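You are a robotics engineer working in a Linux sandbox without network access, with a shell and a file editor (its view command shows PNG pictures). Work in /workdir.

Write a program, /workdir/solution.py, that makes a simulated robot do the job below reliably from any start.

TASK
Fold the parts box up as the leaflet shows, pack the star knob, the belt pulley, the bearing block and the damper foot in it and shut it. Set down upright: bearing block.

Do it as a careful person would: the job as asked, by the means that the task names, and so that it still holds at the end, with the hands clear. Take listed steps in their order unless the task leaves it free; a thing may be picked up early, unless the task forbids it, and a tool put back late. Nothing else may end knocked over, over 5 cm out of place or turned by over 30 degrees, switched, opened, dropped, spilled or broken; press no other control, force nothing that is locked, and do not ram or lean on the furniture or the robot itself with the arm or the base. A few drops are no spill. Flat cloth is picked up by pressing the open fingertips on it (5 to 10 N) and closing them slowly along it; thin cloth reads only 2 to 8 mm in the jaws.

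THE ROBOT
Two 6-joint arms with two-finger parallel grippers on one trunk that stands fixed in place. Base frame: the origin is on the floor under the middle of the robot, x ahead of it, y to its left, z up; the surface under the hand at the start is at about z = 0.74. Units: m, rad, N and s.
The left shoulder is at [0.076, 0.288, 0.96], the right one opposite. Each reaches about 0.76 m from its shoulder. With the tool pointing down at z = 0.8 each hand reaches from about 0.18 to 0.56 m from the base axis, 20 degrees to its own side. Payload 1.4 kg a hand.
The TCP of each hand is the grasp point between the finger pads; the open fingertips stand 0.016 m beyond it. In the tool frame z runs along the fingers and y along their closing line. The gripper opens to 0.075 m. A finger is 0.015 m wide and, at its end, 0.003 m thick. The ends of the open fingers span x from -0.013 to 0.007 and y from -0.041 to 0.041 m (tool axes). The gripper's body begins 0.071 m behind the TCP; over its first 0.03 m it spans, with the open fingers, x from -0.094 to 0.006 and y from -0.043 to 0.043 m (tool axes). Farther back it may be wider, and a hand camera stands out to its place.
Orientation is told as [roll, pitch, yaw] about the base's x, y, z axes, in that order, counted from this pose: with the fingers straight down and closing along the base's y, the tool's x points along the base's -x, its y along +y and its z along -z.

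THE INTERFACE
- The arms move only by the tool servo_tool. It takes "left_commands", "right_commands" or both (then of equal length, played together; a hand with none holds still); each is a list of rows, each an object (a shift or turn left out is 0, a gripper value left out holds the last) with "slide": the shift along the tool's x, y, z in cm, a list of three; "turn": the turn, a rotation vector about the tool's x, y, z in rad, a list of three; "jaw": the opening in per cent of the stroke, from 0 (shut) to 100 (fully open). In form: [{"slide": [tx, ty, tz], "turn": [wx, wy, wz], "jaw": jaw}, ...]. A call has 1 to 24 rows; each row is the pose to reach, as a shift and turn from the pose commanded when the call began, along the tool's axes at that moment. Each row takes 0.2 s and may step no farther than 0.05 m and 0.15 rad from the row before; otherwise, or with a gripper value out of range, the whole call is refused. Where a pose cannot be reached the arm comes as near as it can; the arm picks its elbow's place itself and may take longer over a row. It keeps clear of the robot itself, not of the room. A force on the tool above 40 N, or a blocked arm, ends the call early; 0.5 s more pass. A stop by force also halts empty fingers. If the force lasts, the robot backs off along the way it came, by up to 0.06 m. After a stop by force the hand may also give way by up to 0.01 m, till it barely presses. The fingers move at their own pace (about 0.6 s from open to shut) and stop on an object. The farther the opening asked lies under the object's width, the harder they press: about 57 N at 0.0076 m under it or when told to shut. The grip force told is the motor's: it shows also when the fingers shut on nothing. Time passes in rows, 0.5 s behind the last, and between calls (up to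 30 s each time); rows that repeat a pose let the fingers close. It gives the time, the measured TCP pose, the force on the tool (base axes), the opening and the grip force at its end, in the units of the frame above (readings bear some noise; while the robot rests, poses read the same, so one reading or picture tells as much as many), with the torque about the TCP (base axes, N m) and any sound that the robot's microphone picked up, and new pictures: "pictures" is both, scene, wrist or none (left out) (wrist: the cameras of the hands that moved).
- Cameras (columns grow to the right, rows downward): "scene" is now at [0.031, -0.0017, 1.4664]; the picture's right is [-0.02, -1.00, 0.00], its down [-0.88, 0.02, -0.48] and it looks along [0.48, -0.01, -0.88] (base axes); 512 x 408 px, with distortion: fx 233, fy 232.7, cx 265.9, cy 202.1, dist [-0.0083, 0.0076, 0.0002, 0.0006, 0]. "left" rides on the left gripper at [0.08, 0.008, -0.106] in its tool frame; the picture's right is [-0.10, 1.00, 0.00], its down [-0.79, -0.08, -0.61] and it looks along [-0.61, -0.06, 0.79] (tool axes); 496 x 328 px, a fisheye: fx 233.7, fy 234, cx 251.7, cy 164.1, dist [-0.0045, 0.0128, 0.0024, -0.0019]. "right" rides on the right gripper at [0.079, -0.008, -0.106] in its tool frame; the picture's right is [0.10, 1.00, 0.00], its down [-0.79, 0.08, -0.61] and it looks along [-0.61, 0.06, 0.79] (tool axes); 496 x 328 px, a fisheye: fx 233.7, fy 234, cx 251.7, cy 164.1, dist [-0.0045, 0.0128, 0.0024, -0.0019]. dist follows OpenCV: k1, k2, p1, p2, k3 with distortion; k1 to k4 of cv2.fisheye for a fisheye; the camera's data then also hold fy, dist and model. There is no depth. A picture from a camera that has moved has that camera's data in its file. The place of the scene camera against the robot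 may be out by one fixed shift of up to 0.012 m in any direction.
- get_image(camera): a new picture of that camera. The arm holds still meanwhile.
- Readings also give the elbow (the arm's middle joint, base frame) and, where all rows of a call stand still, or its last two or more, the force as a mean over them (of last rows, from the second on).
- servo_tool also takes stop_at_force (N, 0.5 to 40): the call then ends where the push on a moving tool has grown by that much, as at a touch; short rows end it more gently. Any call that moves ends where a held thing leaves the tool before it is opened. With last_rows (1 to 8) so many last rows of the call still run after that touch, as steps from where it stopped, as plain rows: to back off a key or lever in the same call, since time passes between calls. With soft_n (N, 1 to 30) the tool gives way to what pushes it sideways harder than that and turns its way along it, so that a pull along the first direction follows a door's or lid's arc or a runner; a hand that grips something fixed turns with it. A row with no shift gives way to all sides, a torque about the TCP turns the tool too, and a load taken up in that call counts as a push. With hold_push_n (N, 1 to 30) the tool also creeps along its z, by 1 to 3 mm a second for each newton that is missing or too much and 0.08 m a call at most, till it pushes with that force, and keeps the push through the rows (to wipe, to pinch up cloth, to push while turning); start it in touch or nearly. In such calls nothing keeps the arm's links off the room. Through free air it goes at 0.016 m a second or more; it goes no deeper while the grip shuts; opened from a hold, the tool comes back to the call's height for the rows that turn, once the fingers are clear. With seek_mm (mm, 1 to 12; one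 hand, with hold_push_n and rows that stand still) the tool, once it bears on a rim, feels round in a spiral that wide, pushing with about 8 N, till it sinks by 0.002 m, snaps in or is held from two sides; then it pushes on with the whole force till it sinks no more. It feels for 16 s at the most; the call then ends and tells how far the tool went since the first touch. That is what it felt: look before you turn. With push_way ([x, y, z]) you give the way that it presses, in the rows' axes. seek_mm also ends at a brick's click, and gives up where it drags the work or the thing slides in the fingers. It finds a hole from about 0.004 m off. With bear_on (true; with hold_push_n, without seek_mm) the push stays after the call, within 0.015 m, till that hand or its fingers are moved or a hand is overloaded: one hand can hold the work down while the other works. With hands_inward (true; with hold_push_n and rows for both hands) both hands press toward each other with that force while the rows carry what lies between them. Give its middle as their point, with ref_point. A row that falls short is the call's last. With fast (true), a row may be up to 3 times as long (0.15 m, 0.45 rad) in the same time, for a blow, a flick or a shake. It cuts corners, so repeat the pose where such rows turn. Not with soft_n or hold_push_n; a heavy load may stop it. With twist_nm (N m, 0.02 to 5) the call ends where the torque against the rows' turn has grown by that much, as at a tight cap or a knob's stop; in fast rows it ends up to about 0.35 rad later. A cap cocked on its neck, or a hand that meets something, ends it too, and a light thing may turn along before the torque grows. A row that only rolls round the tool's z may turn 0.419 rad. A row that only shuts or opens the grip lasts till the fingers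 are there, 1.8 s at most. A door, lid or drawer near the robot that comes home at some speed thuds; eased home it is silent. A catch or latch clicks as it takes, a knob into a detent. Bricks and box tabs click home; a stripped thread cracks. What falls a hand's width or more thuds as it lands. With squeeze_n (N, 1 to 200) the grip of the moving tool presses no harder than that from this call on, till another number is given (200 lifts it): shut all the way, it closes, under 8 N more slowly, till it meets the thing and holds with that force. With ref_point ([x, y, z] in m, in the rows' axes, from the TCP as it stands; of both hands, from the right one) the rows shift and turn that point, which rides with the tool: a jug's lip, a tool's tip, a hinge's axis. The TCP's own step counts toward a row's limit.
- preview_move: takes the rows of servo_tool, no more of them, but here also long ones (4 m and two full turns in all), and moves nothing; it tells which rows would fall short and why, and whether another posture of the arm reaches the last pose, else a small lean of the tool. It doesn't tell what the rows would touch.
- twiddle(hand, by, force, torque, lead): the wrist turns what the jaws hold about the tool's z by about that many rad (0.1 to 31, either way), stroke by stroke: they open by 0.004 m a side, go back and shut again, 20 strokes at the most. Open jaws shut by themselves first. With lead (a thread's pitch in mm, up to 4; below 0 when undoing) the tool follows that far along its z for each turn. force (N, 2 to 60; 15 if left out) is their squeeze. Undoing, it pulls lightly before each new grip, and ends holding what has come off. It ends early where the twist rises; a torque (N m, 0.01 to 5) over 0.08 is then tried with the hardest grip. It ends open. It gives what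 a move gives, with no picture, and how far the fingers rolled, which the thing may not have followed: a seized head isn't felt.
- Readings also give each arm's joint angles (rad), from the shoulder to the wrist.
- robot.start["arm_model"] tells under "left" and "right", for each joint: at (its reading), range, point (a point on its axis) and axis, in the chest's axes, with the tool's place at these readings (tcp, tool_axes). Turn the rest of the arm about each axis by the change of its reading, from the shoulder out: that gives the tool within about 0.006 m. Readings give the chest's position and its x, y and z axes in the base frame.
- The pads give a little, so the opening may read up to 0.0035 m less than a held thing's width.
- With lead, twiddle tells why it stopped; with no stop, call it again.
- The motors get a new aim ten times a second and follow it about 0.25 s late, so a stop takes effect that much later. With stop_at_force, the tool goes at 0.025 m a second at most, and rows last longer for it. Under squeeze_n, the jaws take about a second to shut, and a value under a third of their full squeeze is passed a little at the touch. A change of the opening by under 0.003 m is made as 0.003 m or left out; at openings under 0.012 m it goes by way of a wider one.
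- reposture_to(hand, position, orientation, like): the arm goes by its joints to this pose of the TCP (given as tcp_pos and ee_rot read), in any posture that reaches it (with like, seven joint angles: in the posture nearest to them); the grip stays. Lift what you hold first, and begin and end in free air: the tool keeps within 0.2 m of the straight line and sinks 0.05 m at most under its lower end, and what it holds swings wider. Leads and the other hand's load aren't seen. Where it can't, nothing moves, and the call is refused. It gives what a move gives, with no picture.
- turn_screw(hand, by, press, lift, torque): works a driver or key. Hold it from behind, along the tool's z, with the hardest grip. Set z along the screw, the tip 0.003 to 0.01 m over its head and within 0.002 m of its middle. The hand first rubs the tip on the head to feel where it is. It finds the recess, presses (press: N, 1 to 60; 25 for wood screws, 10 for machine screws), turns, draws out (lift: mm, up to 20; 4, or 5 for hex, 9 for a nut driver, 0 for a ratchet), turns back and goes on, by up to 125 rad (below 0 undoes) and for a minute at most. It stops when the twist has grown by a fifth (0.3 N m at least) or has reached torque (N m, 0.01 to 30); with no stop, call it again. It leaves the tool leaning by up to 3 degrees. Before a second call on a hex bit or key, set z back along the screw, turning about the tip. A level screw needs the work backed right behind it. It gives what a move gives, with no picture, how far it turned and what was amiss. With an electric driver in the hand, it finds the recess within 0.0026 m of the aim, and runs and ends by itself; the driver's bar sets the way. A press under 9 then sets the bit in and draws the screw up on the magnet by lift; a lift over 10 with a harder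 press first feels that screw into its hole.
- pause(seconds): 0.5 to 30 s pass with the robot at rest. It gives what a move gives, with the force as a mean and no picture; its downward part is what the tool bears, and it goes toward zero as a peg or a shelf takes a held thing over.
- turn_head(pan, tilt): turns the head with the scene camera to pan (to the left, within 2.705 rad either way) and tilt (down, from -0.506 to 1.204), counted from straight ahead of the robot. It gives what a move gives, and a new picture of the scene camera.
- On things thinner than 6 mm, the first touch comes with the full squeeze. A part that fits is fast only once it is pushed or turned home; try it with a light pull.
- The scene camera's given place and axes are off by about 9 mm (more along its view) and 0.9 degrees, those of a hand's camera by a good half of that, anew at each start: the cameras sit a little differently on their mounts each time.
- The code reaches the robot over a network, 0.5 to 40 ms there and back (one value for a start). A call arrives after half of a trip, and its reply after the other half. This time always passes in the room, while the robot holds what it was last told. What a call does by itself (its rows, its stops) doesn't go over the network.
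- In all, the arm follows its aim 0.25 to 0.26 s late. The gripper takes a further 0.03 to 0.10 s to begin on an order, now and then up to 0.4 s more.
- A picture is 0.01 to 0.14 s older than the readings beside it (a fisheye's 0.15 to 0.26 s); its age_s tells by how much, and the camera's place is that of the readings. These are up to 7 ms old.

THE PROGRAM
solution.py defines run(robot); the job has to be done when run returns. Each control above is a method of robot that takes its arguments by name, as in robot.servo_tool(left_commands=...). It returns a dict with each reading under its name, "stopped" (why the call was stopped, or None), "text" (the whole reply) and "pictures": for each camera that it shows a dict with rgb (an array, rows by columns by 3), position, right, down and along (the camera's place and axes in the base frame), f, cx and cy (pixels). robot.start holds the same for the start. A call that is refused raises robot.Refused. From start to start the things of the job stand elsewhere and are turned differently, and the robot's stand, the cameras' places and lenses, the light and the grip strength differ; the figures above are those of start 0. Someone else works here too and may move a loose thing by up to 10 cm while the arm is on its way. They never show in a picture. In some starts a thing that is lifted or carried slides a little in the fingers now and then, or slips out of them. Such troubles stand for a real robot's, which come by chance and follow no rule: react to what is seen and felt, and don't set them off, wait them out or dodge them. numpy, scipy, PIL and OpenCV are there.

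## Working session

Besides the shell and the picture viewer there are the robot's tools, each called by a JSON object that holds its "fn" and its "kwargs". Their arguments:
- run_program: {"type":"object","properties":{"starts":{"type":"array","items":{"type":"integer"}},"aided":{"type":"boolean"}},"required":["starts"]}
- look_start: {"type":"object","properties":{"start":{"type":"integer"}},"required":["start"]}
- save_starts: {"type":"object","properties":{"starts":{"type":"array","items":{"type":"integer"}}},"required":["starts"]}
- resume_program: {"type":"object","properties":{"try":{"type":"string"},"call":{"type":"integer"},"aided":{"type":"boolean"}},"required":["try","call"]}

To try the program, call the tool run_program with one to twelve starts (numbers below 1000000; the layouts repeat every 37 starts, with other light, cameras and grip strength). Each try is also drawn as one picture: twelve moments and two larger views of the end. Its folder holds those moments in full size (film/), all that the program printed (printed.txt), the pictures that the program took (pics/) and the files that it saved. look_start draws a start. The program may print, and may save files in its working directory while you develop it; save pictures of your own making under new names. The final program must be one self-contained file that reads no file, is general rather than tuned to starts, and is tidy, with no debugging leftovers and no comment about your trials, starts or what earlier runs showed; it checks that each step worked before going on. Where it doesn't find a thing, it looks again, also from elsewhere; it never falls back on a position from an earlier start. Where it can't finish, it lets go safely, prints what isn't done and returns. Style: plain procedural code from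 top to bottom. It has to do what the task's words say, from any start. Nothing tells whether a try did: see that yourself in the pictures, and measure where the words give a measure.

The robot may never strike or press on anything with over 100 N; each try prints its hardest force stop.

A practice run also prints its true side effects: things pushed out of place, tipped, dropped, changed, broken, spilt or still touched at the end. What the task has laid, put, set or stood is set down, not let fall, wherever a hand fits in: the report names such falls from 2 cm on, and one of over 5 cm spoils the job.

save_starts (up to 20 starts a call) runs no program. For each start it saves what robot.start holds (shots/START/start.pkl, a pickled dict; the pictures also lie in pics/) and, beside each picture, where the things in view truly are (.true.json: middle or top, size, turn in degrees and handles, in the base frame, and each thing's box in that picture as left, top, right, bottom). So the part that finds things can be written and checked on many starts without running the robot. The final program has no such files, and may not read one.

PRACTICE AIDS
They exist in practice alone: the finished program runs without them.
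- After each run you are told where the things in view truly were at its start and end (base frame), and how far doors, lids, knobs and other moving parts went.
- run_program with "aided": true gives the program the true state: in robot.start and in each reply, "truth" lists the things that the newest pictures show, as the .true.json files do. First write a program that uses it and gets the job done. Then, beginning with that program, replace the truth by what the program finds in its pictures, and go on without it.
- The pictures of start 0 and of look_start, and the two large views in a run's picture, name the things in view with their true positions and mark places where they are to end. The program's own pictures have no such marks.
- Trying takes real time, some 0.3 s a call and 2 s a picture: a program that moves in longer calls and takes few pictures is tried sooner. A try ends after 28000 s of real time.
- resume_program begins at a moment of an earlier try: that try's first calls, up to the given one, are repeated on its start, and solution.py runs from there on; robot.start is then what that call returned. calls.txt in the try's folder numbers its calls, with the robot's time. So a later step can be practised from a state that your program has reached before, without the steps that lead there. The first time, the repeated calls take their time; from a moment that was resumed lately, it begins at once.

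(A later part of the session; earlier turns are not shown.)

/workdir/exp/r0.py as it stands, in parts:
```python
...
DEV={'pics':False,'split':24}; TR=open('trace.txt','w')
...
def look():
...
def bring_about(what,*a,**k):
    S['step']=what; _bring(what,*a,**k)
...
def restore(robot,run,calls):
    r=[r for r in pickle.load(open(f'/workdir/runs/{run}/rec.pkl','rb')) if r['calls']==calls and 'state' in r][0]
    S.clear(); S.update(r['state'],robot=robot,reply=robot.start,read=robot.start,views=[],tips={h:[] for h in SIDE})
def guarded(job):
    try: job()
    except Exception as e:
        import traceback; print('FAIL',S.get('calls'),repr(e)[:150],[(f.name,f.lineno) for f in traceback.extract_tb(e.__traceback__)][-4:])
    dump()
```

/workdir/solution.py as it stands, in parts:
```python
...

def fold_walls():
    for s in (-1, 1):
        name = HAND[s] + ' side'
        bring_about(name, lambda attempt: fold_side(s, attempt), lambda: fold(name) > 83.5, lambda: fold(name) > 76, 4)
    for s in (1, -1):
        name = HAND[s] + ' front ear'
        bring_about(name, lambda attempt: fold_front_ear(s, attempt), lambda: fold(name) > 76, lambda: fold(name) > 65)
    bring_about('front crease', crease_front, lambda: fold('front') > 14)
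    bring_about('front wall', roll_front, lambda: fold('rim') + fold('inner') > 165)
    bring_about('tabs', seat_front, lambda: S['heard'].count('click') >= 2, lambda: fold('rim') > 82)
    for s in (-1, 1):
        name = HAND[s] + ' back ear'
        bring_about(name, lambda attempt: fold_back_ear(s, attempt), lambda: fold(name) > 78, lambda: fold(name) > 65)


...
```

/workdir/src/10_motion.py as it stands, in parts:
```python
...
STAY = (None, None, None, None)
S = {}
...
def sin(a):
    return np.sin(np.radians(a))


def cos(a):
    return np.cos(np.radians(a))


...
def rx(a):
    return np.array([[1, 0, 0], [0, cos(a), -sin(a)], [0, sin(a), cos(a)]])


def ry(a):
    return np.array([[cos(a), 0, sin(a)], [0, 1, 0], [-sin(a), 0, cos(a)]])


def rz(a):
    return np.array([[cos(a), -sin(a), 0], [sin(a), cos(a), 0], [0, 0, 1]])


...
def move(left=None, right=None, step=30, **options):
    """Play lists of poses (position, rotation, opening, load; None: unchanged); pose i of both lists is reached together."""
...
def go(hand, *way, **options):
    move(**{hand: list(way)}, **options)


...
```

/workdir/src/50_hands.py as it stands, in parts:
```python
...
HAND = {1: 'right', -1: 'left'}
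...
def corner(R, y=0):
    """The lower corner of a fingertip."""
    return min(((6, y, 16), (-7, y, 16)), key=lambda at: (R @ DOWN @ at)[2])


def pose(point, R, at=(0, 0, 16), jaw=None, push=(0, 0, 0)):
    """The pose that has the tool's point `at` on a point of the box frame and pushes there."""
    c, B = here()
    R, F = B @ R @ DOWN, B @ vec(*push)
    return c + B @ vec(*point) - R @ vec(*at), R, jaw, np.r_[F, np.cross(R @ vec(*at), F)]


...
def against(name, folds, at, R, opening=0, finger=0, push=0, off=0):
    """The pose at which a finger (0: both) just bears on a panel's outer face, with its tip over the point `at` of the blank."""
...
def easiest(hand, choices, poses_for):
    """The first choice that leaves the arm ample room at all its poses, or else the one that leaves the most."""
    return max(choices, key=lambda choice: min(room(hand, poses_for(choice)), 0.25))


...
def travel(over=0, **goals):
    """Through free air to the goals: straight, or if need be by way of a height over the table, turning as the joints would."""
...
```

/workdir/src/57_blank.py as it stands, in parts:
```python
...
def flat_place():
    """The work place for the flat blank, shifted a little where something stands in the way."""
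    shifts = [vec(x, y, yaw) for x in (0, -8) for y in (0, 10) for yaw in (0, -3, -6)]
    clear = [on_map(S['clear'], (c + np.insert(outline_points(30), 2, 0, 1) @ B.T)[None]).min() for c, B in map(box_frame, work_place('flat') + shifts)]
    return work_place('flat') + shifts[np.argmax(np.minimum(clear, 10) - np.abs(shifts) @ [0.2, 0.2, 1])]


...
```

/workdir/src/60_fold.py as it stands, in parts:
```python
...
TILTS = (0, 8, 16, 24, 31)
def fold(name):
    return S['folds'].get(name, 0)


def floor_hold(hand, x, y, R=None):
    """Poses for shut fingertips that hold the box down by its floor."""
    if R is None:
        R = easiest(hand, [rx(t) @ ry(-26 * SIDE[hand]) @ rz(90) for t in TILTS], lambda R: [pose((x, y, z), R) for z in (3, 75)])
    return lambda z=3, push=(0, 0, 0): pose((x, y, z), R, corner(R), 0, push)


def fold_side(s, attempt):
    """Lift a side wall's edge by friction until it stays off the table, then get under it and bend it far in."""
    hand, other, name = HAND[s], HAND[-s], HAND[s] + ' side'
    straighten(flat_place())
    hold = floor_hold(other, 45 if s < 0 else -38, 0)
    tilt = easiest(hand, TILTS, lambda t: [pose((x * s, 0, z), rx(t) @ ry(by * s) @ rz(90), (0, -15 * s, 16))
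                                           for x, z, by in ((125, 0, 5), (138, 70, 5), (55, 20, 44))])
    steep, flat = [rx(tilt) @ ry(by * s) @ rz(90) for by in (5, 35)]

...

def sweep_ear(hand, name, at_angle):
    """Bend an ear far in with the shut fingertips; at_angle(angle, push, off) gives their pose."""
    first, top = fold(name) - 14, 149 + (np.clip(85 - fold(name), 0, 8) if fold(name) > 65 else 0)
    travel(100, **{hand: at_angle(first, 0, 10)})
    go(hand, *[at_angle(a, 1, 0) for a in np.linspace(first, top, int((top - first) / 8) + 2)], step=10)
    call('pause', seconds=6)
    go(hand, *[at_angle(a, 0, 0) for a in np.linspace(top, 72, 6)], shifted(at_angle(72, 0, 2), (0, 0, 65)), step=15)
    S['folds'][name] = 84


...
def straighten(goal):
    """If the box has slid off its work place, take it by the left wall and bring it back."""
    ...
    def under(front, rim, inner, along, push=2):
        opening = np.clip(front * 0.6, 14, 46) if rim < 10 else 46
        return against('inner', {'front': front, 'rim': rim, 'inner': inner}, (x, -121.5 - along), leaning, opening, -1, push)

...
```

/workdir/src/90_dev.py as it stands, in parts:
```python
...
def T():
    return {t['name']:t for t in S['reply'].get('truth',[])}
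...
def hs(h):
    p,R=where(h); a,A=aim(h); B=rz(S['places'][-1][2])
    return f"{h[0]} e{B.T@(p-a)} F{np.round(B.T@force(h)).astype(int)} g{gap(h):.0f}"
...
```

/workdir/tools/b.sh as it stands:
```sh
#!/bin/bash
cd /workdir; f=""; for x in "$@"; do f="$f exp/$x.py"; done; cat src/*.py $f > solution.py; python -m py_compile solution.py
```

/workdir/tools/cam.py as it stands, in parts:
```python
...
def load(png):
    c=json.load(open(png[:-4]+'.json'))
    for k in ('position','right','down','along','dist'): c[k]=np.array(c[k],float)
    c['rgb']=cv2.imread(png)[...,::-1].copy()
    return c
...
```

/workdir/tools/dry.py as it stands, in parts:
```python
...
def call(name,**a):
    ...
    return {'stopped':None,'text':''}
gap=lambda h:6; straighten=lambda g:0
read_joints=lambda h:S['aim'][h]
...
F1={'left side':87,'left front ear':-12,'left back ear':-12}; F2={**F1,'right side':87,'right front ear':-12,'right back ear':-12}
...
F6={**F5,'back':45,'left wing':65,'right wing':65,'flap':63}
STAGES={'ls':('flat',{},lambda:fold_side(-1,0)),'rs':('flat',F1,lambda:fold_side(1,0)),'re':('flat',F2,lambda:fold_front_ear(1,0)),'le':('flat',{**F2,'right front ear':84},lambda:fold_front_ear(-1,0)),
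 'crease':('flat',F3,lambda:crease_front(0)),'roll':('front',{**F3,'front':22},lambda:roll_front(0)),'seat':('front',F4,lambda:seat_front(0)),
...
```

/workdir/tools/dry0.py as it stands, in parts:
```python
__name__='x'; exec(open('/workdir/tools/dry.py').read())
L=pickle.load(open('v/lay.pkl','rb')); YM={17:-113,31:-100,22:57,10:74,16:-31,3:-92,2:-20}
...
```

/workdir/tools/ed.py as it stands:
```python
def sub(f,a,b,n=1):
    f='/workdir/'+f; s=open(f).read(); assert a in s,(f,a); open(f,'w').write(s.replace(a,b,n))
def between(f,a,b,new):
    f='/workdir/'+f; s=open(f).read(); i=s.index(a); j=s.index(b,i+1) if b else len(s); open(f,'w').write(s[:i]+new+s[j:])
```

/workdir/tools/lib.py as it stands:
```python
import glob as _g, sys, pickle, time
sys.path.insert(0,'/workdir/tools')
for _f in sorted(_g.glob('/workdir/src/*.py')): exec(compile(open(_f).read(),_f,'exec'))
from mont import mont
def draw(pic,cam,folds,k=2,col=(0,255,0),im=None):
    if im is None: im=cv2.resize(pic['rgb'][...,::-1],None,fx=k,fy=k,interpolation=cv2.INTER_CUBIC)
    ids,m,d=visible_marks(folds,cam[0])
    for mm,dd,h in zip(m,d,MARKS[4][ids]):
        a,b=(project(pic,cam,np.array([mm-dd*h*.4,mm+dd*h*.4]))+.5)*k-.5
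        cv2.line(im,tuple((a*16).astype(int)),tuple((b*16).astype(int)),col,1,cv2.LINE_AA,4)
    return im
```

```bash
cd /workdir; python - <<'E'
exec(open('/workdir/tools/ed.py').read())
between('src/60_fold.py','def fold_side(','def sweep_ear','''def edge_finger(s, R):
    """Poses for the inner fingertip at a side's edge: on an arc about a hinge, pushing toward the hinge and along the arc."""
    def arc(a, radius, inward=0, along=0, hinge=86.5, up=0):
        point = (s * (hinge + radius * cos(a) + 1.5 * sin(a)), 0, 1.5 + radius * sin(a) - 1.5 * cos(a) + up)
        return pose(point, R, corner(R, -15 * s), 30, (-s * (inward * cos(a) + along * sin(a)), 0, along * cos(a) - inward * sin(a)))
    return arc


def crease_side(s, attempt):
    """Pin a side wall to the table and lift the blank by its opposite edge, so that the wall stays a little raised."""
    hand, other, pin = HAND[-s], HAND[s], floor_hold(HAND[s], 101 * s, 0)
    turns = [rz(8 * s) @ rx(t) @ ry(-(25 if s > 0 else 35) * s) @ rz(90) for t in (6, 14, 22)]
    arc = edge_finger(-s, easiest(hand, turns, lambda R: [edge_finger(-s, R)(a, 216, hinge=-86.5) for a in (0, 40)]))
    flat = fold(hand + ' side') < 8
    radius, push = (216, 9 + 2 * attempt) if flat else (205, 0.5)
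    travel(70, **{other: pin(15), hand: arc(0, 52, up=12)})
    go(other, pin(), pin(push=(0, 0, -20)), step=10)
    go(hand, *([arc(0, 50), arc(0, 50, 0, -5), arc(0, 43, 5, -5)] if flat else [arc(0, 51, up=3), arc(0, 38, up=3)]), step=5)
    move(**{other: [pin(push=(-0.4 * s * push, 0, -22))], hand: [arc(0, radius, push, -2 * flat, -86.5, 3 - 3 * flat)]})
    go(hand, *[arc(a, radius, push, 1, -86.5) for a in (2, 6, 12, 20, 30, 38)], step=10)
    call('pause', seconds=4)
    go(hand, *[arc(a, radius, push * a / 30, 0, -86.5) for a in (30, 20, 12)], arc(10, 230, hinge=-86.5), step=15)
    go(other, pin(), pin(15), pin(60), step=10)
    S['folds'][other + ' side'] = 18


def fold_side(s, attempt):
    """Get a finger under a side wall's edge and bend the wall far in."""
    hand, other, name = HAND[s], HAND[-s], HAND[s] + ' side'
    straighten(flat_place())
    hold = floor_hold(other, 45 if s < 0 else -36, 0)
    tilt = easiest(hand, TILTS, lambda t: [pose((x * s, 0, z), rx(t) @ ry(by * s) @ rz(90), (0, -15 * s, 16))
                                           for x, z, by in ((120, 70, 35), (55, 20, 44))])
    arc = edge_finger(s, rx(tilt) @ ry(35 * s) @ rz(90))

    def over(a, push):
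        return against(name, {name: a}, (s * 120.5, 0), rx(tilt) @ ry((35 + max(a - 85, 0) / 7) * s) @ rz(90), 30, -s, push)

    top = 149 + (np.clip(87 - fold(name), 0, 8) if fold(name) > 70 else 0)
    travel(85, **{other: hold(10), hand: arc(0, 52, up=12)})
    go(other, hold(), hold(push=(0, 0, -22)), step=10)
    go(hand, arc(0, 50, up=3), arc(0, 38, 2, up=3), arc(15, 38, 3, 2), arc(30, 36, 2, 3), step=6)
    go(hand, *[arc(a, 33, 0, 4) for a in range(45, 80, 10)], *[over(a, 4) for a in range(85, 136, 10)], over(top, 12), STAY, step=8)
    call('pause', seconds=6)
    go(hand, *[over(a, 0) for a in range(140, 75, -15)], arc(0, 34, up=70), step=12)
    go(other, hold(), hold(70))
    S['folds'].update({name: 87, hand + ' front ear': -12, hand + ' back ear': -12})


''')
sub('src/85_run.py','''def fold_walls():
''','''def fold_walls():
    for s in (1, -1):
        name = HAND[s] + ' side'
        bring_about(name + "'s crease", lambda attempt: crease_side(s, attempt), lambda: fold(name) > 8, tries=4)
''')
sub('tools/dry.py',"STAGES={'ls':('flat',{},lambda:fold_side(-1,0)),'rs':('flat',F1,","STAGES={'cr':('flat',{},lambda:crease_side(1,0)),'cl':('flat',{'right side':18},lambda:crease_side(-1,0)),'ls':('flat',{'left side':18,'right side':18},lambda:fold_side(-1,0)),'rs':('flat',{**F1,'right side':18},")
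E
python tools/dry.py cr cl ls rs -p
cat > exp/s2.py <<'E'
def run(robot):
    restore(robot,'075_start2',74); DEV.update(split=6)
    def job():
        crease_side(1,0); look(); crease_side(-1,0); look(); DEV.update(split=24); fold_walls()
    guarded(job)
E
tools/b.sh r0 s2
```

```text
cr 22s 
cl 21s rtray@37 -100:4 -45:-5 0:-5 39:-5 60:-5 108:-2 105:-2Traceback (most recent call last):
  File "/workdir/tools/dry.py", line 89, in <module>
    if __name__=='__main__': report([a for a in sys.argv[1:] if a!='-p'] or STAGES)
                             ~~~~~~^^^^^^^^^^^^^^^^^^^^^^^^^^^^^^^^^^^^^^^^^^^^^^^^
  File "/workdir/tools/dry.py", line 86, in report
    for (v,l),k in trial(name,c,off):
                   ~~~~~^^^^^^^^^^^^
  File "/workdir/tools/dry.py", line 79, in trial
    st,f,fn=STAGES[name]; reset(*case,st,f,off); fn()
                                                 ~~^^
  File "/workdir/tools/dry.py", line 74, in <lambda>
    STAGES={'cr':('flat',{},lambda:crease_side(1,0)),'cl':('flat',{'right side':18},lambda:crease_side(-1,0)),'ls':('flat',{'left side':18,'right side':18},lambda:fold_side(-1,0)),'rs':('flat',{**F1,'right side':18},lambda:fold_side(1,0)),'re':('flat',F2,lambda:fold_front_ear(1,0)),'le':('flat',{**F2,'right front ear':84},lambda:fold_front_ear(-1,0)),
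                                                                                                                                                                   ~~~~~~~~~^^^^^^
  File "/workdir/src/60_fold.py", line 49, in fold_side
    straighten(flat_place())
               ~~~~~~~~~~^^
  File "/workdir/src/57_blank.py", line 143, in flat_place
    clear = [on_map(S['clear'], (c + np.insert(outline_points(30), 2, 0, 1) @ B.T)[None]).min() for c, B in map(box_frame, work_place('flat') + shifts)]
                    ~^^^^^^^^^
KeyError: 'clear'
```

{"fn": "resume_program", "kwargs": {"try": "075_start2", "call": 74, "aided": true}}

```text
start 2: the program ran to its end; ended at 324 s after 72 calls; force stops 0; side effects: none; picture: runs/077_start2/film.png
truly, at the start (base frame, m): parts box middle [0.272, 0.135, 0.741], turned -120.0 degrees; star knob middle [0.222, -0.07, 0.756], turned -103.0 degrees; parts box inside top [0.274, 0.134, 0.743], turned -120.0 degrees; belt pulley middle [0.206, -0.14, 0.755], turned -103.0 degrees; bearing block middle [0.318, -0.092, 0.758], turned -13.0 degrees; damper foot middle [0.302, -0.162, 0.756], turned -103.0 degrees; parts box left back ear middle [0.407, 0.181, 0.741], turned to 0.0 degrees (shut 90.0, open 0.0); parts box left side middle [0.327, 0.228, 0.741], turned to 0.0 degrees (shut 90.0, open 0.0); parts box back wall middle [0.353, 0.088, 0.741], turned to -0.0 degrees (shut 90.0, open 0.0); order tray middle [0.263, -0.116, 0.747], turned -103.0 degrees; parts box right lid wing middle [0.381, -0.043, 0.741], turned to 0.0 degrees (shut 90.0, open 0.0); parts box left lid wing middle [0.481, 0.127, 0.741], turned to 0.0 degrees (shut 90.0, open 0.0); parts box lid middle [0.428,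 0.043, 0.741], turned to 0.0 degrees (shut 90.0, open 0.0); parts box left front ear middle [0.245, 0.276, 0.741], turned to -0.0 degrees (shut 90.0, open 0.0); parts box front wall middle [0.192, 0.182, 0.741], turned to -0.0 degrees (shut 90.0, open 0.0); parts box right back ear middle [0.297, -0.005, 0.741], turned to 0.0 degrees (shut 90.0, open 0.0)
truly, at the end (base frame, m): parts box middle [0.388, 0.129, 0.742], turned -91.0 degrees; star knob middle [0.222, -0.07, 0.756], turned -103.0 degrees; parts box inside top [0.389, 0.129, 0.743], turned -91.0 degrees; belt pulley middle [0.206, -0.14, 0.755], turned -103.0 degrees; bearing block middle [0.318, -0.092, 0.758], turned -13.0 degrees; damper foot middle [0.302, -0.162, 0.756], turned -103.0 degrees; parts box right side middle [0.385, 0.021, 0.742], turned to -0.0 degrees (shut 90.0, open 0.0); parts box left side middle [0.39, 0.237, 0.742], turned to 0.7 degrees (shut 90.0, open 0.0); parts box right front ear middle [0.29, 0.023, 0.742], turned to 0.1 degrees (shut 90.0, open 0.0); parts box left front ear middle [0.295, 0.239, 0.742], turned to 0.1 degrees (shut 90.0, open 0.0); parts box front wall middle [0.294, 0.131, 0.742], turned to 0.5 degrees (shut 90.0, open 0.0); parts box wall top middle [0.269, 0.132, 0.742], turned to -0.1 degrees (shut 90.0, open 0.0); parts box right back ear middle [0.478, 0.02, 0.742], turned to 0.3 degrees (shut 90.0, open 0.0); parts box left back ear middle [0.482, 0.235, 0.742], turned to -0.0 degrees (shut 90.0, open 0.0); parts box inner wall middle [0.245, 0.132, 0.742], turned to -0.1 degrees (shut 90.0, open 0.0); parts box back wall middle [0.481, 0.127, 0.742], turned to 0.1 degrees (shut 90.0, open 0.0)
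truly, parts that move: parts box left back ear turns from 90 (shut) to 0 (open) degrees: 0 at the start, 0 to 0.1 on the way, -0 at the end; parts box left side turns from 90 (shut) to 0 (open) degrees: 0 at the start, 0 to 2.8 on the way, 0.7 at the end; parts box back wall turns from 90 (shut) to 0 (open) degrees: -0 at the start, -0 to 3.1 on the way, 0.1 at the end; parts box right lid wing turns from 90 (shut) to 0 (open) degrees: 0 at the start, 0 to 1.2 on the way, 1.2 at the end; parts box left lid wing turns from 90 (shut) to 0 (open) degrees: 0 at the start, 0 to 0 on the way, 0 at the end; parts box lid turns from 90 (shut) to 0 (open) degrees: 0 at the start, 0 to 0 on the way, 0 at the end; parts box left front ear turns from 90 (shut) to 0 (open) degrees: -0 at the start, -0 to 0.2 on the way, 0.1 at the end; parts box front wall turns from 90 (shut) to 0 (open) degrees: -0 at the start, -0 to 1.6 on the way, 0.5 at the end
90:; 106:; 116:; 126:; 136:; 146:; FAIL 146 Trouble("right side's crease did not come about") [('job', 1554), ('fold_walls', 1458), ('bring_about', 1534), ('bring_about', 1452)]
```

```bash
cd /workdir; sed -n '3,14p;19,30p' runs/077_start2/trace.txt | cut -c1-150; sed -i "s/straighten=lambda g:0/straighten=lambda g:0; flat_place=flat_place if len(sys.argv)>1 and sys.argv[1].isdigit() else lambda:work_place('flat')/" tools/dry.py
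```

```text
77 crease_side:8 R[101,6,3] e1,-3,-4 F1,0,19 g0     
78 crease_side:9 L[-117,6,8] e2,-3,-1 F-3,1,4 g31     
79 crease_side:10 L[-117,6,8] e3,-2,-0 F-7,-2,3 g31 R[101,6,3] e1,-4,-4 F6,0,20 g0     
80 crease_side:11 L[-112,6,53] e3,-2,-1 F-7,0,-1 g31 RS11 LS3 FW2 BW3  t11   
81 crease_side:11 L[-96,6,99] e14,-4,3 F0,-1,-0 g30 RS-0 LS1 BW0    
82 crease_side:11 L[-72,6,141] e12,-4,2 F-1,1,-1 g30     
83 crease_side:12     
84 crease_side:13 L[-104,6,82] e10,-4,2 F0,0,1 g30     
85 crease_side:13 L[-127,6,48] e1,-1,-0 F1,-3,0 g30     
86 crease_side:14 R[101,6,24] e-1,0,1 F-1,0,-2 g0     
87 crease_side:14 R[101,6,60] e-2,0,-0 F-1,2,-2 g0     
88 travel<look:1 L[-65,-25,143] e-1,-2,0 F0,-1,-0 g75 R[65,-24,143] e0,0,-0 F0,1,-1 g75     
93 crease_side:8 L[-101,5,5] e1,-3,-3 F-2,-1,19 g0     
94 crease_side:9 R[118,7,9] e-1,-1,0 F5,-1,6 g30     
95 crease_side:10 L[-101,5,5] e1,-3,-4 F-6,-2,21 g0 R[118,7,9] e-3,0,2 F8,-2,2 g31     
96 crease_side:11 R[114,7,54] e-17,4,12 F-1,0,-2 g30     
97 crease_side:11 R[98,7,100] e-13,3,7 F0,1,-1 g30     
98 crease_side:11 R[73,7,142] e-10,0,5 F2,-1,0 g30     
99 crease_side:12     
100 crease_side:13 R[106,7,83] e-8,0,4 F-1,1,1 g30     
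101 crease_side:13 R[129,7,49] e1,0,-1 F0,-1,-0 g30     
102 crease_side:14 L[-101,5,26] e1,1,0 F0,0,-2 g0     
103 crease_side:14 L[-101,5,62] e1,1,1 F0,0,-2 g0     
104 travel<look:1 L[-65,-24,143] e2,0,-1 F0,-3,0 g75 R[65,-25,143] e0,0,-1 F3,-3,-1 g75     
```

View /workdir/runs/077_start2/film.png

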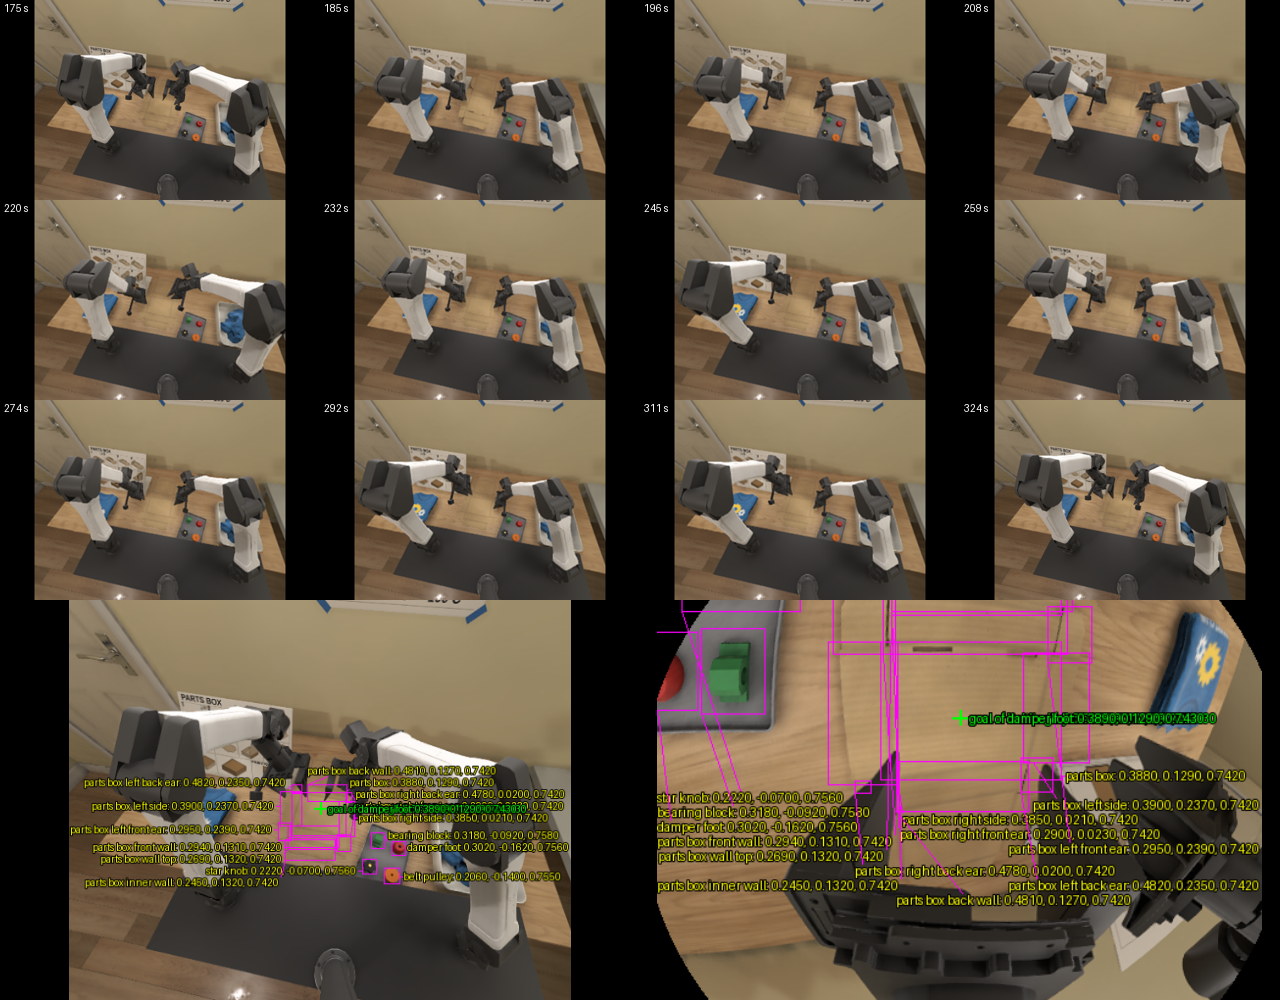

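```bash
cd /workdir; ls runs/076_start2/pics | grep left.png | head -60 | tr '\n' ' '; python - <<'E'
import cv2,glob,numpy as np
fs=sorted(glob.glob('/workdir/runs/076_start2/pics/*left.png'))
print(len(fs))
import json
ims=[]
for f in fs:
    j=json.load(open(f.replace('.png','.json'))); 
    if j['position'][2]<0.89 and len(ims)<4:
        im=cv2.imread(f)[::-1,::-1][140:230,200:310]; im=cv2.resize(im,None,fx=3.6,fy=3.6,interpolation=cv2.INTER_CUBIC); cv2.putText(im,f[-12:],(3,14),0,.5,(0,255,255),1); ims.append(im)
cv2.imwrite('/workdir/v/a.png',np.hstack(ims))
E
```

```text
097_left.png 098_left.png 099_left.png 102_left.png 103_left.png 104_left.png 105_left.png 106_left.png 107_left.png 108_left.png 110_left.png 111_left.png 115_left.png 116_left.png 117_left.png 118_left.png 120_left.png 121_left.png 123_left.png 124_left.png 125_left.png 127_left.png 132_left.png 133_left.png 134_left.png 135_left.png 136_left.png 138_left.png 139_left.png 141_left.png 142_left.png 143_left.png 147_left.png 148_left.png 149_left.png 35
```

View /workdir/v/a.png

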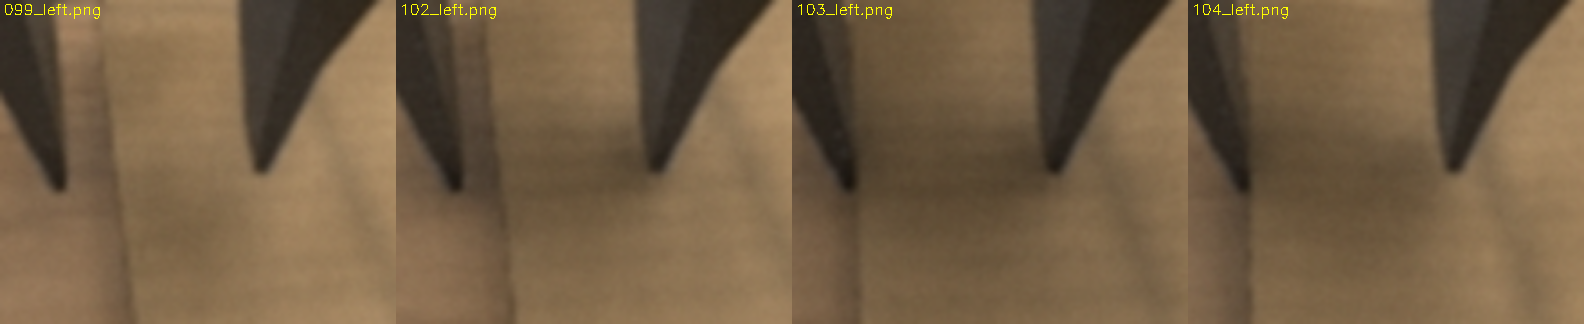

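```bash
cd /workdir; cat > exp/s2.py <<'E'
def test(s,by,yaw,t,push):
    hand, other, pin = HAND[-s], HAND[s], floor_hold(HAND[s], 101 * s, 0)
    arc = edge_finger(-s, rz(yaw * s) @ rx(t) @ ry(-by * s) @ rz(90))
    travel(20, **{hand: arc(0, 52, up=12)})
    go(hand, arc(0, 50), arc(0, 50, 0, -6), arc(0, 43, 5, -7), step=5)
    move(**{other: [pin(push=(-0.4 * s * push, 0, -22))], hand: [arc(0, 216, push, -7, -86.5)]})
    go(hand, *[arc(a, 216, push, 1, -86.5) for a in (1, 11)], step=45)
    out=[]
    for i in range(7):
        out.append(round(T()['parts box']['tilt'] or 0)); go(hand,STAY)
    print(hand,by,yaw,t,push,out,hs(hand))
    go(hand, arc(3,216,3,0,-86.5), arc(3,228,0,0,-86.5))
def run(robot):
    restore(robot,'075_start2',74)
    def job():
        for s,cfgs in ((1,((25,8,6,9),(25,0,0,9),(12,0,0,9),(12,0,0,6),(12,8,6,9),(25,0,0,14),(25,-8,6,9))),(-1,((35,8,6,9),(35,0,0,9),(20,0,0,9)))):
            pin=floor_hold(HAND[s],101*s,0); travel(70,**{HAND[s]:pin(15),HAND[-s]:pose((-140*s,0,40),ry(-25*s)@rz(90),jaw=30)}); go(HAND[s],pin(),pin(push=(0,0,-20)),step=10)
            call('get_image',camera=HAND[-s])
            for c in cfgs: test(s,*c)
            go(HAND[s],pin(),pin(50))
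    guarded(job)
E
tools/b.sh r0 s2
```

```text
(no output)
```

{"fn": "resume_program", "kwargs": {"try": "075_start2", "call": 74, "aided": true}}

```text
start 2: the program ran to its end; ended at 308 s after 128 calls; force stops 0; side effects: none; picture: runs/078_start2/film.png
truly, at the start (base frame, m): parts box middle [0.272, 0.135, 0.741], turned -120.0 degrees; star knob middle [0.222, -0.07, 0.756], turned -103.0 degrees; parts box inside top [0.274, 0.134, 0.743], turned -120.0 degrees; belt pulley middle [0.206, -0.14, 0.755], turned -103.0 degrees; bearing block middle [0.318, -0.092, 0.758], turned -13.0 degrees; damper foot middle [0.302, -0.162, 0.756], turned -103.0 degrees; parts box left back ear middle [0.407, 0.181, 0.741], turned to 0.0 degrees (shut 90.0, open 0.0); parts box left side middle [0.327, 0.228, 0.741], turned to 0.0 degrees (shut 90.0, open 0.0); parts box back wall middle [0.353, 0.088, 0.741], turned to -0.0 degrees (shut 90.0, open 0.0); order tray middle [0.263, -0.116, 0.747], turned -103.0 degrees; parts box right lid wing middle [0.381, -0.043, 0.741], turned to 0.0 degrees (shut 90.0, open 0.0); parts box left lid wing middle [0.481, 0.127, 0.741], turned to 0.0 degrees (shut 90.0, open 0.0); parts box lid middle [0.428, 0.043, 0.741], turned to 0.0 degrees (shut 90.0, open 0.0); parts box left front ear middle [0.245, 0.276, 0.741], turned to -0.0 degrees (shut 90.0, open 0.0); parts box front wall middle [0.192, 0.182, 0.741], turned to -0.0 degrees (shut 90.0, open 0.0); parts box right back ear middle [0.297, -0.005, 0.741], turned to 0.0 degrees (shut 90.0, open 0.0)
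truly, at the end (base frame, m): parts box middle [0.388, 0.126, 0.742], turned -92.0 degrees; star knob middle [0.222, -0.07, 0.756], turned -103.0 degrees; parts box inside top [0.39, 0.126, 0.743], turned -92.0 degrees; belt pulley middle [0.206, -0.14, 0.755], turned -103.0 degrees; bearing block middle [0.318, -0.092, 0.758], turned -13.0 degrees; damper foot middle [0.302, -0.162, 0.756], turned -103.0 degrees; parts box right side middle [0.385, 0.017, 0.742], turned to 1.0 degrees (shut 90.0, open 0.0); parts box left side middle [0.391, 0.234, 0.742], turned to -0.0 degrees (shut 90.0, open 0.0); parts box right back ear middle [0.478, 0.015, 0.742], turned to 0.3 degrees (shut 90.0, open 0.0); parts box right front ear middle [0.29, 0.02, 0.742], turned to 0.0 degrees (shut 90.0, open 0.0); parts box left back ear middle [0.484, 0.231, 0.742], turned to 1.2 degrees (shut 90.0, open 0.0); parts box left front ear middle [0.296, 0.236, 0.742], turned to 0.5 degrees (shut 90.0, open 0.0); parts box front wall middle [0.295, 0.128, 0.742], turned to 0.8 degrees (shut 90.0, open 0.0); parts box back wall middle [0.481, 0.123, 0.742], turned to -0.0 degrees (shut 90.0, open 0.0); order tray middle [0.263, -0.116, 0.747], turned -103.0 degrees; parts box wall top middle [0.27, 0.129, 0.742], turned to -0.0 degrees (shut 90.0, open 0.0)
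truly, parts that move: parts box left back ear turns from 90 (shut) to 0 (open) degrees: 0 at the start, -0.1 to 1.2 on the way, 1.2 at the end; parts box left side turns from 90 (shut) to 0 (open) degrees: 0 at the start, -0.5 to 10.5 on the way, -0 at the end; parts box back wall turns from 90 (shut) to 0 (open) degrees: -0 at the start, -0 to 3.1 on the way, -0 at the end; parts box right lid wing turns from 90 (shut) to 0 (open) degrees: 0 at the start, 0 to 1 on the way, 1 at the end; parts box left lid wing turns from 90 (shut) to 0 (open) degrees: 0 at the start, 0 to 0 on the way, 0 at the end; parts box lid turns from 90 (shut) to 0 (open) degrees: 0 at the start, 0 to 0 on the way, 0 at the end; parts box left front ear turns from 90 (shut) to 0 (open) degrees: -0 at the start, -0.1 to 0.5 on the way, 0.5 at the end; parts box front wall turns from 90 (shut) to 0 (open) degrees: -0 at the start, -0 to 1.7 on the way, 0.8 at the end
left 25 8 6 9 [10, 10, 10, 10, 10, 10, 10] l e[ 3.3 -1.1 -0.2] F[-6  0 -1] g31
left 25 0 0 9 [11, 11, 11, 11, 11, 11, 11] l e[3.5 0.1 1.2] F[-6  0 -1] g31
left 12 0 0 9 [11, 11, 11, 11, 11, 11, 11] l e[3.1 0.8 0.7] F[-5  0 -1] g31
left 12 0 0 6 [10, 10, 10, 10, 10, 10, 10] l e[ 2.1 -0.1 -0.8] F[-2  1 -1] g31
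left 12 8 6 9 [11, 11, 11, 11, 11, 11, 11] l e[ 3.  -0.   0.6] F[-5  2  0] g31
left 25 0 0 14 [10, 10, 10, 10, 10, 10, 10] l e[ 3.9  0.2 -0.1] F[-8  2  0] g31
left 25 -8 6 9 [0, 0, 0, 0, 0, 0, 0] l e[14.6 -0.9  5.2] F[-2  2 -2] g30
right 35 8 6 9 [0, 0, 0, 0, 0, 0, 0] r e[-14.6   5.3  11.5] F[ 0  1 -1] g30
right 35 0 0 9 [0, 0, 0, 0, 0, 0, 0] r e[-14.    5.5   7. ] F[-1 -1 -1] g30
right 20 0 0 9 [10, 10, 10, 10, 10, 10, 10] r e[-3.5  2.2  1.6] F[ 5  1 -1] g30
```

```bash
cd /workdir
python - <<'E'
exec(open('/workdir/tools/ed.py').read())
between('src/60_fold.py','def crease_side(','def fold_side','''def crease_side(s, attempt):
    """Pin a side wall to the table and lift the blank by its opposite edge, so that the wall stays a little raised.

    A flat edge is taken along by friction, the hand turning with it; a raised one lets the finger under.
    """
    hand, other, pin = HAND[-s], HAND[s], floor_hold(HAND[s], 101 * s, 0)
    flat = fold(hand + ' side') < 8
    radius, push = (216, 9 + 2 * attempt) if flat else (205, 0.5)

    def finger(tilt, a):
        return edge_finger(-s, rz(8 * s) @ rx(tilt) @ ry(-s * (15 - 0.85 * a if flat else 35)) @ rz(90))

    tilt = easiest(hand, (6, 14, 22), lambda t: [finger(t, a)(a, 216, hinge=-86.5) for a in (0, 38)])
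    arc = finger(tilt, 0)
    travel(70, **{other: pin(15), hand: arc(0, 52, up=12)})
    go(other, pin(), pin(push=(0, 0, -20)), step=10)
    go(hand, *([arc(0, 50), arc(0, 50, 0, -6), arc(0, 43, 5, -7)] if flat else [arc(0, 51, up=3), arc(0, 38, up=3)]), step=5)
    move(**{other: [pin(push=(-0.4 * s * push, 0, -22))], hand: [arc(0, radius, push, -7 * flat, -86.5, 3 - 3 * flat)]})
    go(hand, *[finger(tilt, a)(a, radius, push, 1, -86.5) for a in (1, 10, 20, 29, 38)], step=20)
    call('pause', seconds=4)
    go(hand, *[finger(tilt, a)(a, radius, push * a / 30, 0, -86.5) for a in (30, 20, 12)], finger(tilt, 10)(10, 232, hinge=-86.5, up=25), step=15)
    go(other, pin(), pin(15), pin(60), step=10)
    S['folds'][other + ' side'] = 18


''')
E
python tools/dry.py cr cl ls rs -p
cat > exp/s2.py <<'E'
def run(robot):
    restore(robot,'075_start2',74)
    guarded(fold_walls)
E
tools/b.sh r0 s2
```

```text
cr 20s 
cl 20s rtray@44 -100:4 -45:-5 0:-5 39:-5 60:-5 108:-2 105:-2
ls 22s 
rs 22s rtray@68 -100:6 -45:-1 0:-1 39:-1 60:-1 108:-2 105:-2
```

{"fn": "resume_program", "kwargs": {"try": "075_start2", "call": 74, "aided": true}}

```text
start 2: the program ran to its end; ended at 336 s after 78 calls; force stops 0; side effects: none; picture: runs/079_start2/film.png
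truly, at the start (base frame, m): parts box middle [0.272, 0.135, 0.741], turned -120.0 degrees; star knob middle [0.222, -0.07, 0.756], turned -103.0 degrees; parts box inside top [0.274, 0.134, 0.743], turned -120.0 degrees; belt pulley middle [0.206, -0.14, 0.755], turned -103.0 degrees; bearing block middle [0.318, -0.092, 0.758], turned -13.0 degrees; damper foot middle [0.302, -0.162, 0.756], turned -103.0 degrees; parts box left back ear middle [0.407, 0.181, 0.741], turned to 0.0 degrees (shut 90.0, open 0.0); parts box left side middle [0.327, 0.228, 0.741], turned to 0.0 degrees (shut 90.0, open 0.0); parts box back wall middle [0.353, 0.088, 0.741], turned to -0.0 degrees (shut 90.0, open 0.0); order tray middle [0.263, -0.116, 0.747], turned -103.0 degrees; parts box right lid wing middle [0.381, -0.043, 0.741], turned to 0.0 degrees (shut 90.0, open 0.0); parts box left lid wing middle [0.481, 0.127, 0.741], turned to 0.0 degrees (shut 90.0, open 0.0); parts box lid middle [0.428, 0.043, 0.741], turned to 0.0 degrees (shut 90.0, open 0.0); parts box left front ear middle [0.245, 0.276, 0.741], turned to -0.0 degrees (shut 90.0, open 0.0); parts box front wall middle [0.192, 0.182, 0.741], turned to -0.0 degrees (shut 90.0, open 0.0); parts box right back ear middle [0.297, -0.005, 0.741], turned to 0.0 degrees (shut 90.0, open 0.0)
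truly, at the end (base frame, m): parts box middle [0.385, 0.154, 0.742], turned -95.0 degrees; star knob middle [0.222, -0.07, 0.756], turned -103.0 degrees; parts box inside top [0.387, 0.154, 0.743], turned -95.0 degrees; belt pulley middle [0.206, -0.14, 0.755], turned -103.0 degrees; bearing block middle [0.318, -0.092, 0.758], turned -13.0 degrees; damper foot middle [0.302, -0.162, 0.756], turned -103.0 degrees; parts box right side middle [0.377, 0.065, 0.763], turned to 81.5 degrees (shut 90.0, open 0.0); parts box left side middle [0.394, 0.243, 0.763], turned to 80.9 degrees (shut 90.0, open 0.0); parts box right front ear middle [0.285, 0.083, 0.764], turned to 21.8 degrees (shut 90.0, open 0.0); parts box left front ear middle [0.299, 0.256, 0.762], turned to -8.2 degrees (shut 90.0, open 0.0); parts box right back ear middle [0.468, 0.052, 0.762], turned to -9.9 degrees (shut 90.0, open 0.0); parts box front wall middle [0.292, 0.163, 0.742], turned to 0.1 degrees (shut 90.0, open 0.0); parts box left back ear middle [0.486, 0.238, 0.762], turned to -8.2 degrees (shut 90.0, open 0.0); parts box wall top middle [0.268, 0.165, 0.742], turned to -0.0 degrees (shut 90.0, open 0.0); parts box inner wall middle [0.243, 0.167, 0.742], turned to -0.0 degrees (shut 90.0, open 0.0); parts box back wall middle [0.478, 0.145, 0.742], turned to -0.0 degrees (shut 90.0, open 0.0)
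truly, parts that move: parts box left back ear turns from 90 (shut) to 0 (open) degrees: 0 at the start, -21.1 to 0.2 on the way, -8.2 at the end; parts box left side turns from 90 (shut) to 0 (open) degrees: 0 at the start, 0 to 143.5 on the way, 80.9 at the end; parts box back wall turns from 90 (shut) to 0 (open) degrees: -0 at the start, -0 to 10.5 on the way, -0 at the end; parts box right lid wing turns from 90 (shut) to 0 (open) degrees: 0 at the start, 0 to 4 on the way, 1.4 at the end; parts box left lid wing turns from 90 (shut) to 0 (open) degrees: 0 at the start, 0 to 0 on the way, 0 at the end; parts box lid turns from 90 (shut) to 0 (open) degrees: 0 at the start, 0 to 0 on the way, 0 at the end; parts box left front ear turns from 90 (shut) to 0 (open) degrees: -0 at the start, -21.1 to 0.1 on the way, -8.2 at the end; parts box front wall turns from 90 (shut) to 0 (open) degrees: -0 at the start, -0 to 3.2 on the way, 0.1 at the end
84:; 94:RS13; 104:RS18 LS12; 113:LS84 LFE-8 LBE-8; 122:RS85 RFE-10 RBE-10; right front ear: a pose was out of reach
132:RFE11 d[-3  8 -1]; right front ear: a pose was out of reach
142:RFE16 d[-1  9 -2]; right front ear: a pose was out of reach
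152:RFE22 d[ 0 11 -1]; FAIL 152 Trouble('right front ear did not come about') [('guarded', 1554), ('fold_walls', 1471), ('bring_about', 1541), ('bring_about', 1459)]
```

```bash
cd /workdir; sed -n '1,9p;11,18p;48,58p' runs/079_start2/trace.txt | cut -c1-330
```

```text
75 travel<crease_side:14 L[-125,7,17] e-1,-1,1 F0,0,1 g30 R[101,6,15] e0,-1,0 F0,0,1 g0     
76 crease_side:15 R[101,6,3] e1,-4,-4 F2,0,18 g0     
77 crease_side:16 L[-116,7,5] e-5,-3,-2 F-7,-1,16 g31     
78 crease_side:17 L[-116,7,5] e-2,-3,-2 F-8,0,10 g31 R[101,6,3] e1,-3,-4 F4,3,20 g0     
79 crease_side:18 L[-71,9,130] e22,5,-5 F-2,-3,-0 g30     
80 crease_side:19     
81 crease_side:20 L[-128,7,68] e-1,2,-0 F0,0,-1 g30     
82 crease_side:21 R[101,6,60] e-1,0,1 F0,1,-1 g0     
83 travel<look:1 L[-65,-25,143] e0,1,-1 F0,0,1 g75 R[65,-24,143] e-1,0,1 F2,-1,-1 g75     
85 travel<crease_side:14 L[-125,7,17] e-1,-1,-0 F0,0,1 g30 R[101,6,15] e0,0,0 F-1,0,1 g0     
86 crease_side:15 R[101,6,3] e3,-4,-4 F2,2,20 g0     
87 crease_side:16 L[-116,7,5] e-6,-3,-2 F-7,-1,13 g31     
88 crease_side:17 L[-116,7,5] e4,-3,-1 F-8,-1,6 g31 R[101,6,3] e2,-4,-4 F6,-1,21 g0     
89 crease_side:18 L[-71,9,130] e3,-4,-3 F-7,-5,1 g31 RS36 LS5 FW3 BW10 RW4 box d17,0,0 t36   
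90 crease_side:19  box d17,0,0 t36   
91 crease_side:20 L[-128,7,68] e-2,1,0 F1,-1,-1 g30 RS10 LS1 BW2 RW2 box d2,-1,-0 t10   
92 crease_side:21 R[101,6,60] e-1,-1,0 F0,1,-1 g0 RS13 FW1 BW-0    
122 snap<look:2 L[-65,-25,143] e-1,1,1 F1,-1,-2 g75 R[65,-24,143] e-1,0,-0 F0,0,-0 g75     
123 travel<fold_front_ear:10 L[-35,31,12] e1,-1,-1 F-1,-1,2 g0 R[123,-105,83] e0,0,-0 F-1,1,-1 g0     
124 fold_front_ear:11 L[-35,31,5] e1,-2,-2 F-3,1,14 g0     
125 travel<sweep_ear:3 R[123,-105,8] e0,-2,-0 F0,-1,2 g0     
126 sweep_ear:4 R[56,-44,34] e23,-70,-21 F3,0,1 g0 RFE17    REACH 8, -0.182, 1.1889]
right hand out of reach, approached as far as the arm can: row 7 (row 7: the arm would meet the robot's body; short by 0.007 m and 0.017 rad)
right joints allow a turn about the too
127 jaws<let_go:6 L[-34,28,2] e9,-2,4 F-1,-1,20 g21 R[79,-114,13] e0,0,-1 F2,-2,1 g22 RFE28    
128 let_go:7 L[-79,18,83] e-7,-6,-9 F1,0,-1 g22 R[125,-120,93] e-2,-1,0 F-2,1,-2 g22 RFE11 box d-8,-3,-1   
129 anchor:4  box d-8,-3,-1   
130 anchor:4  box d-8,-3,-1   
```

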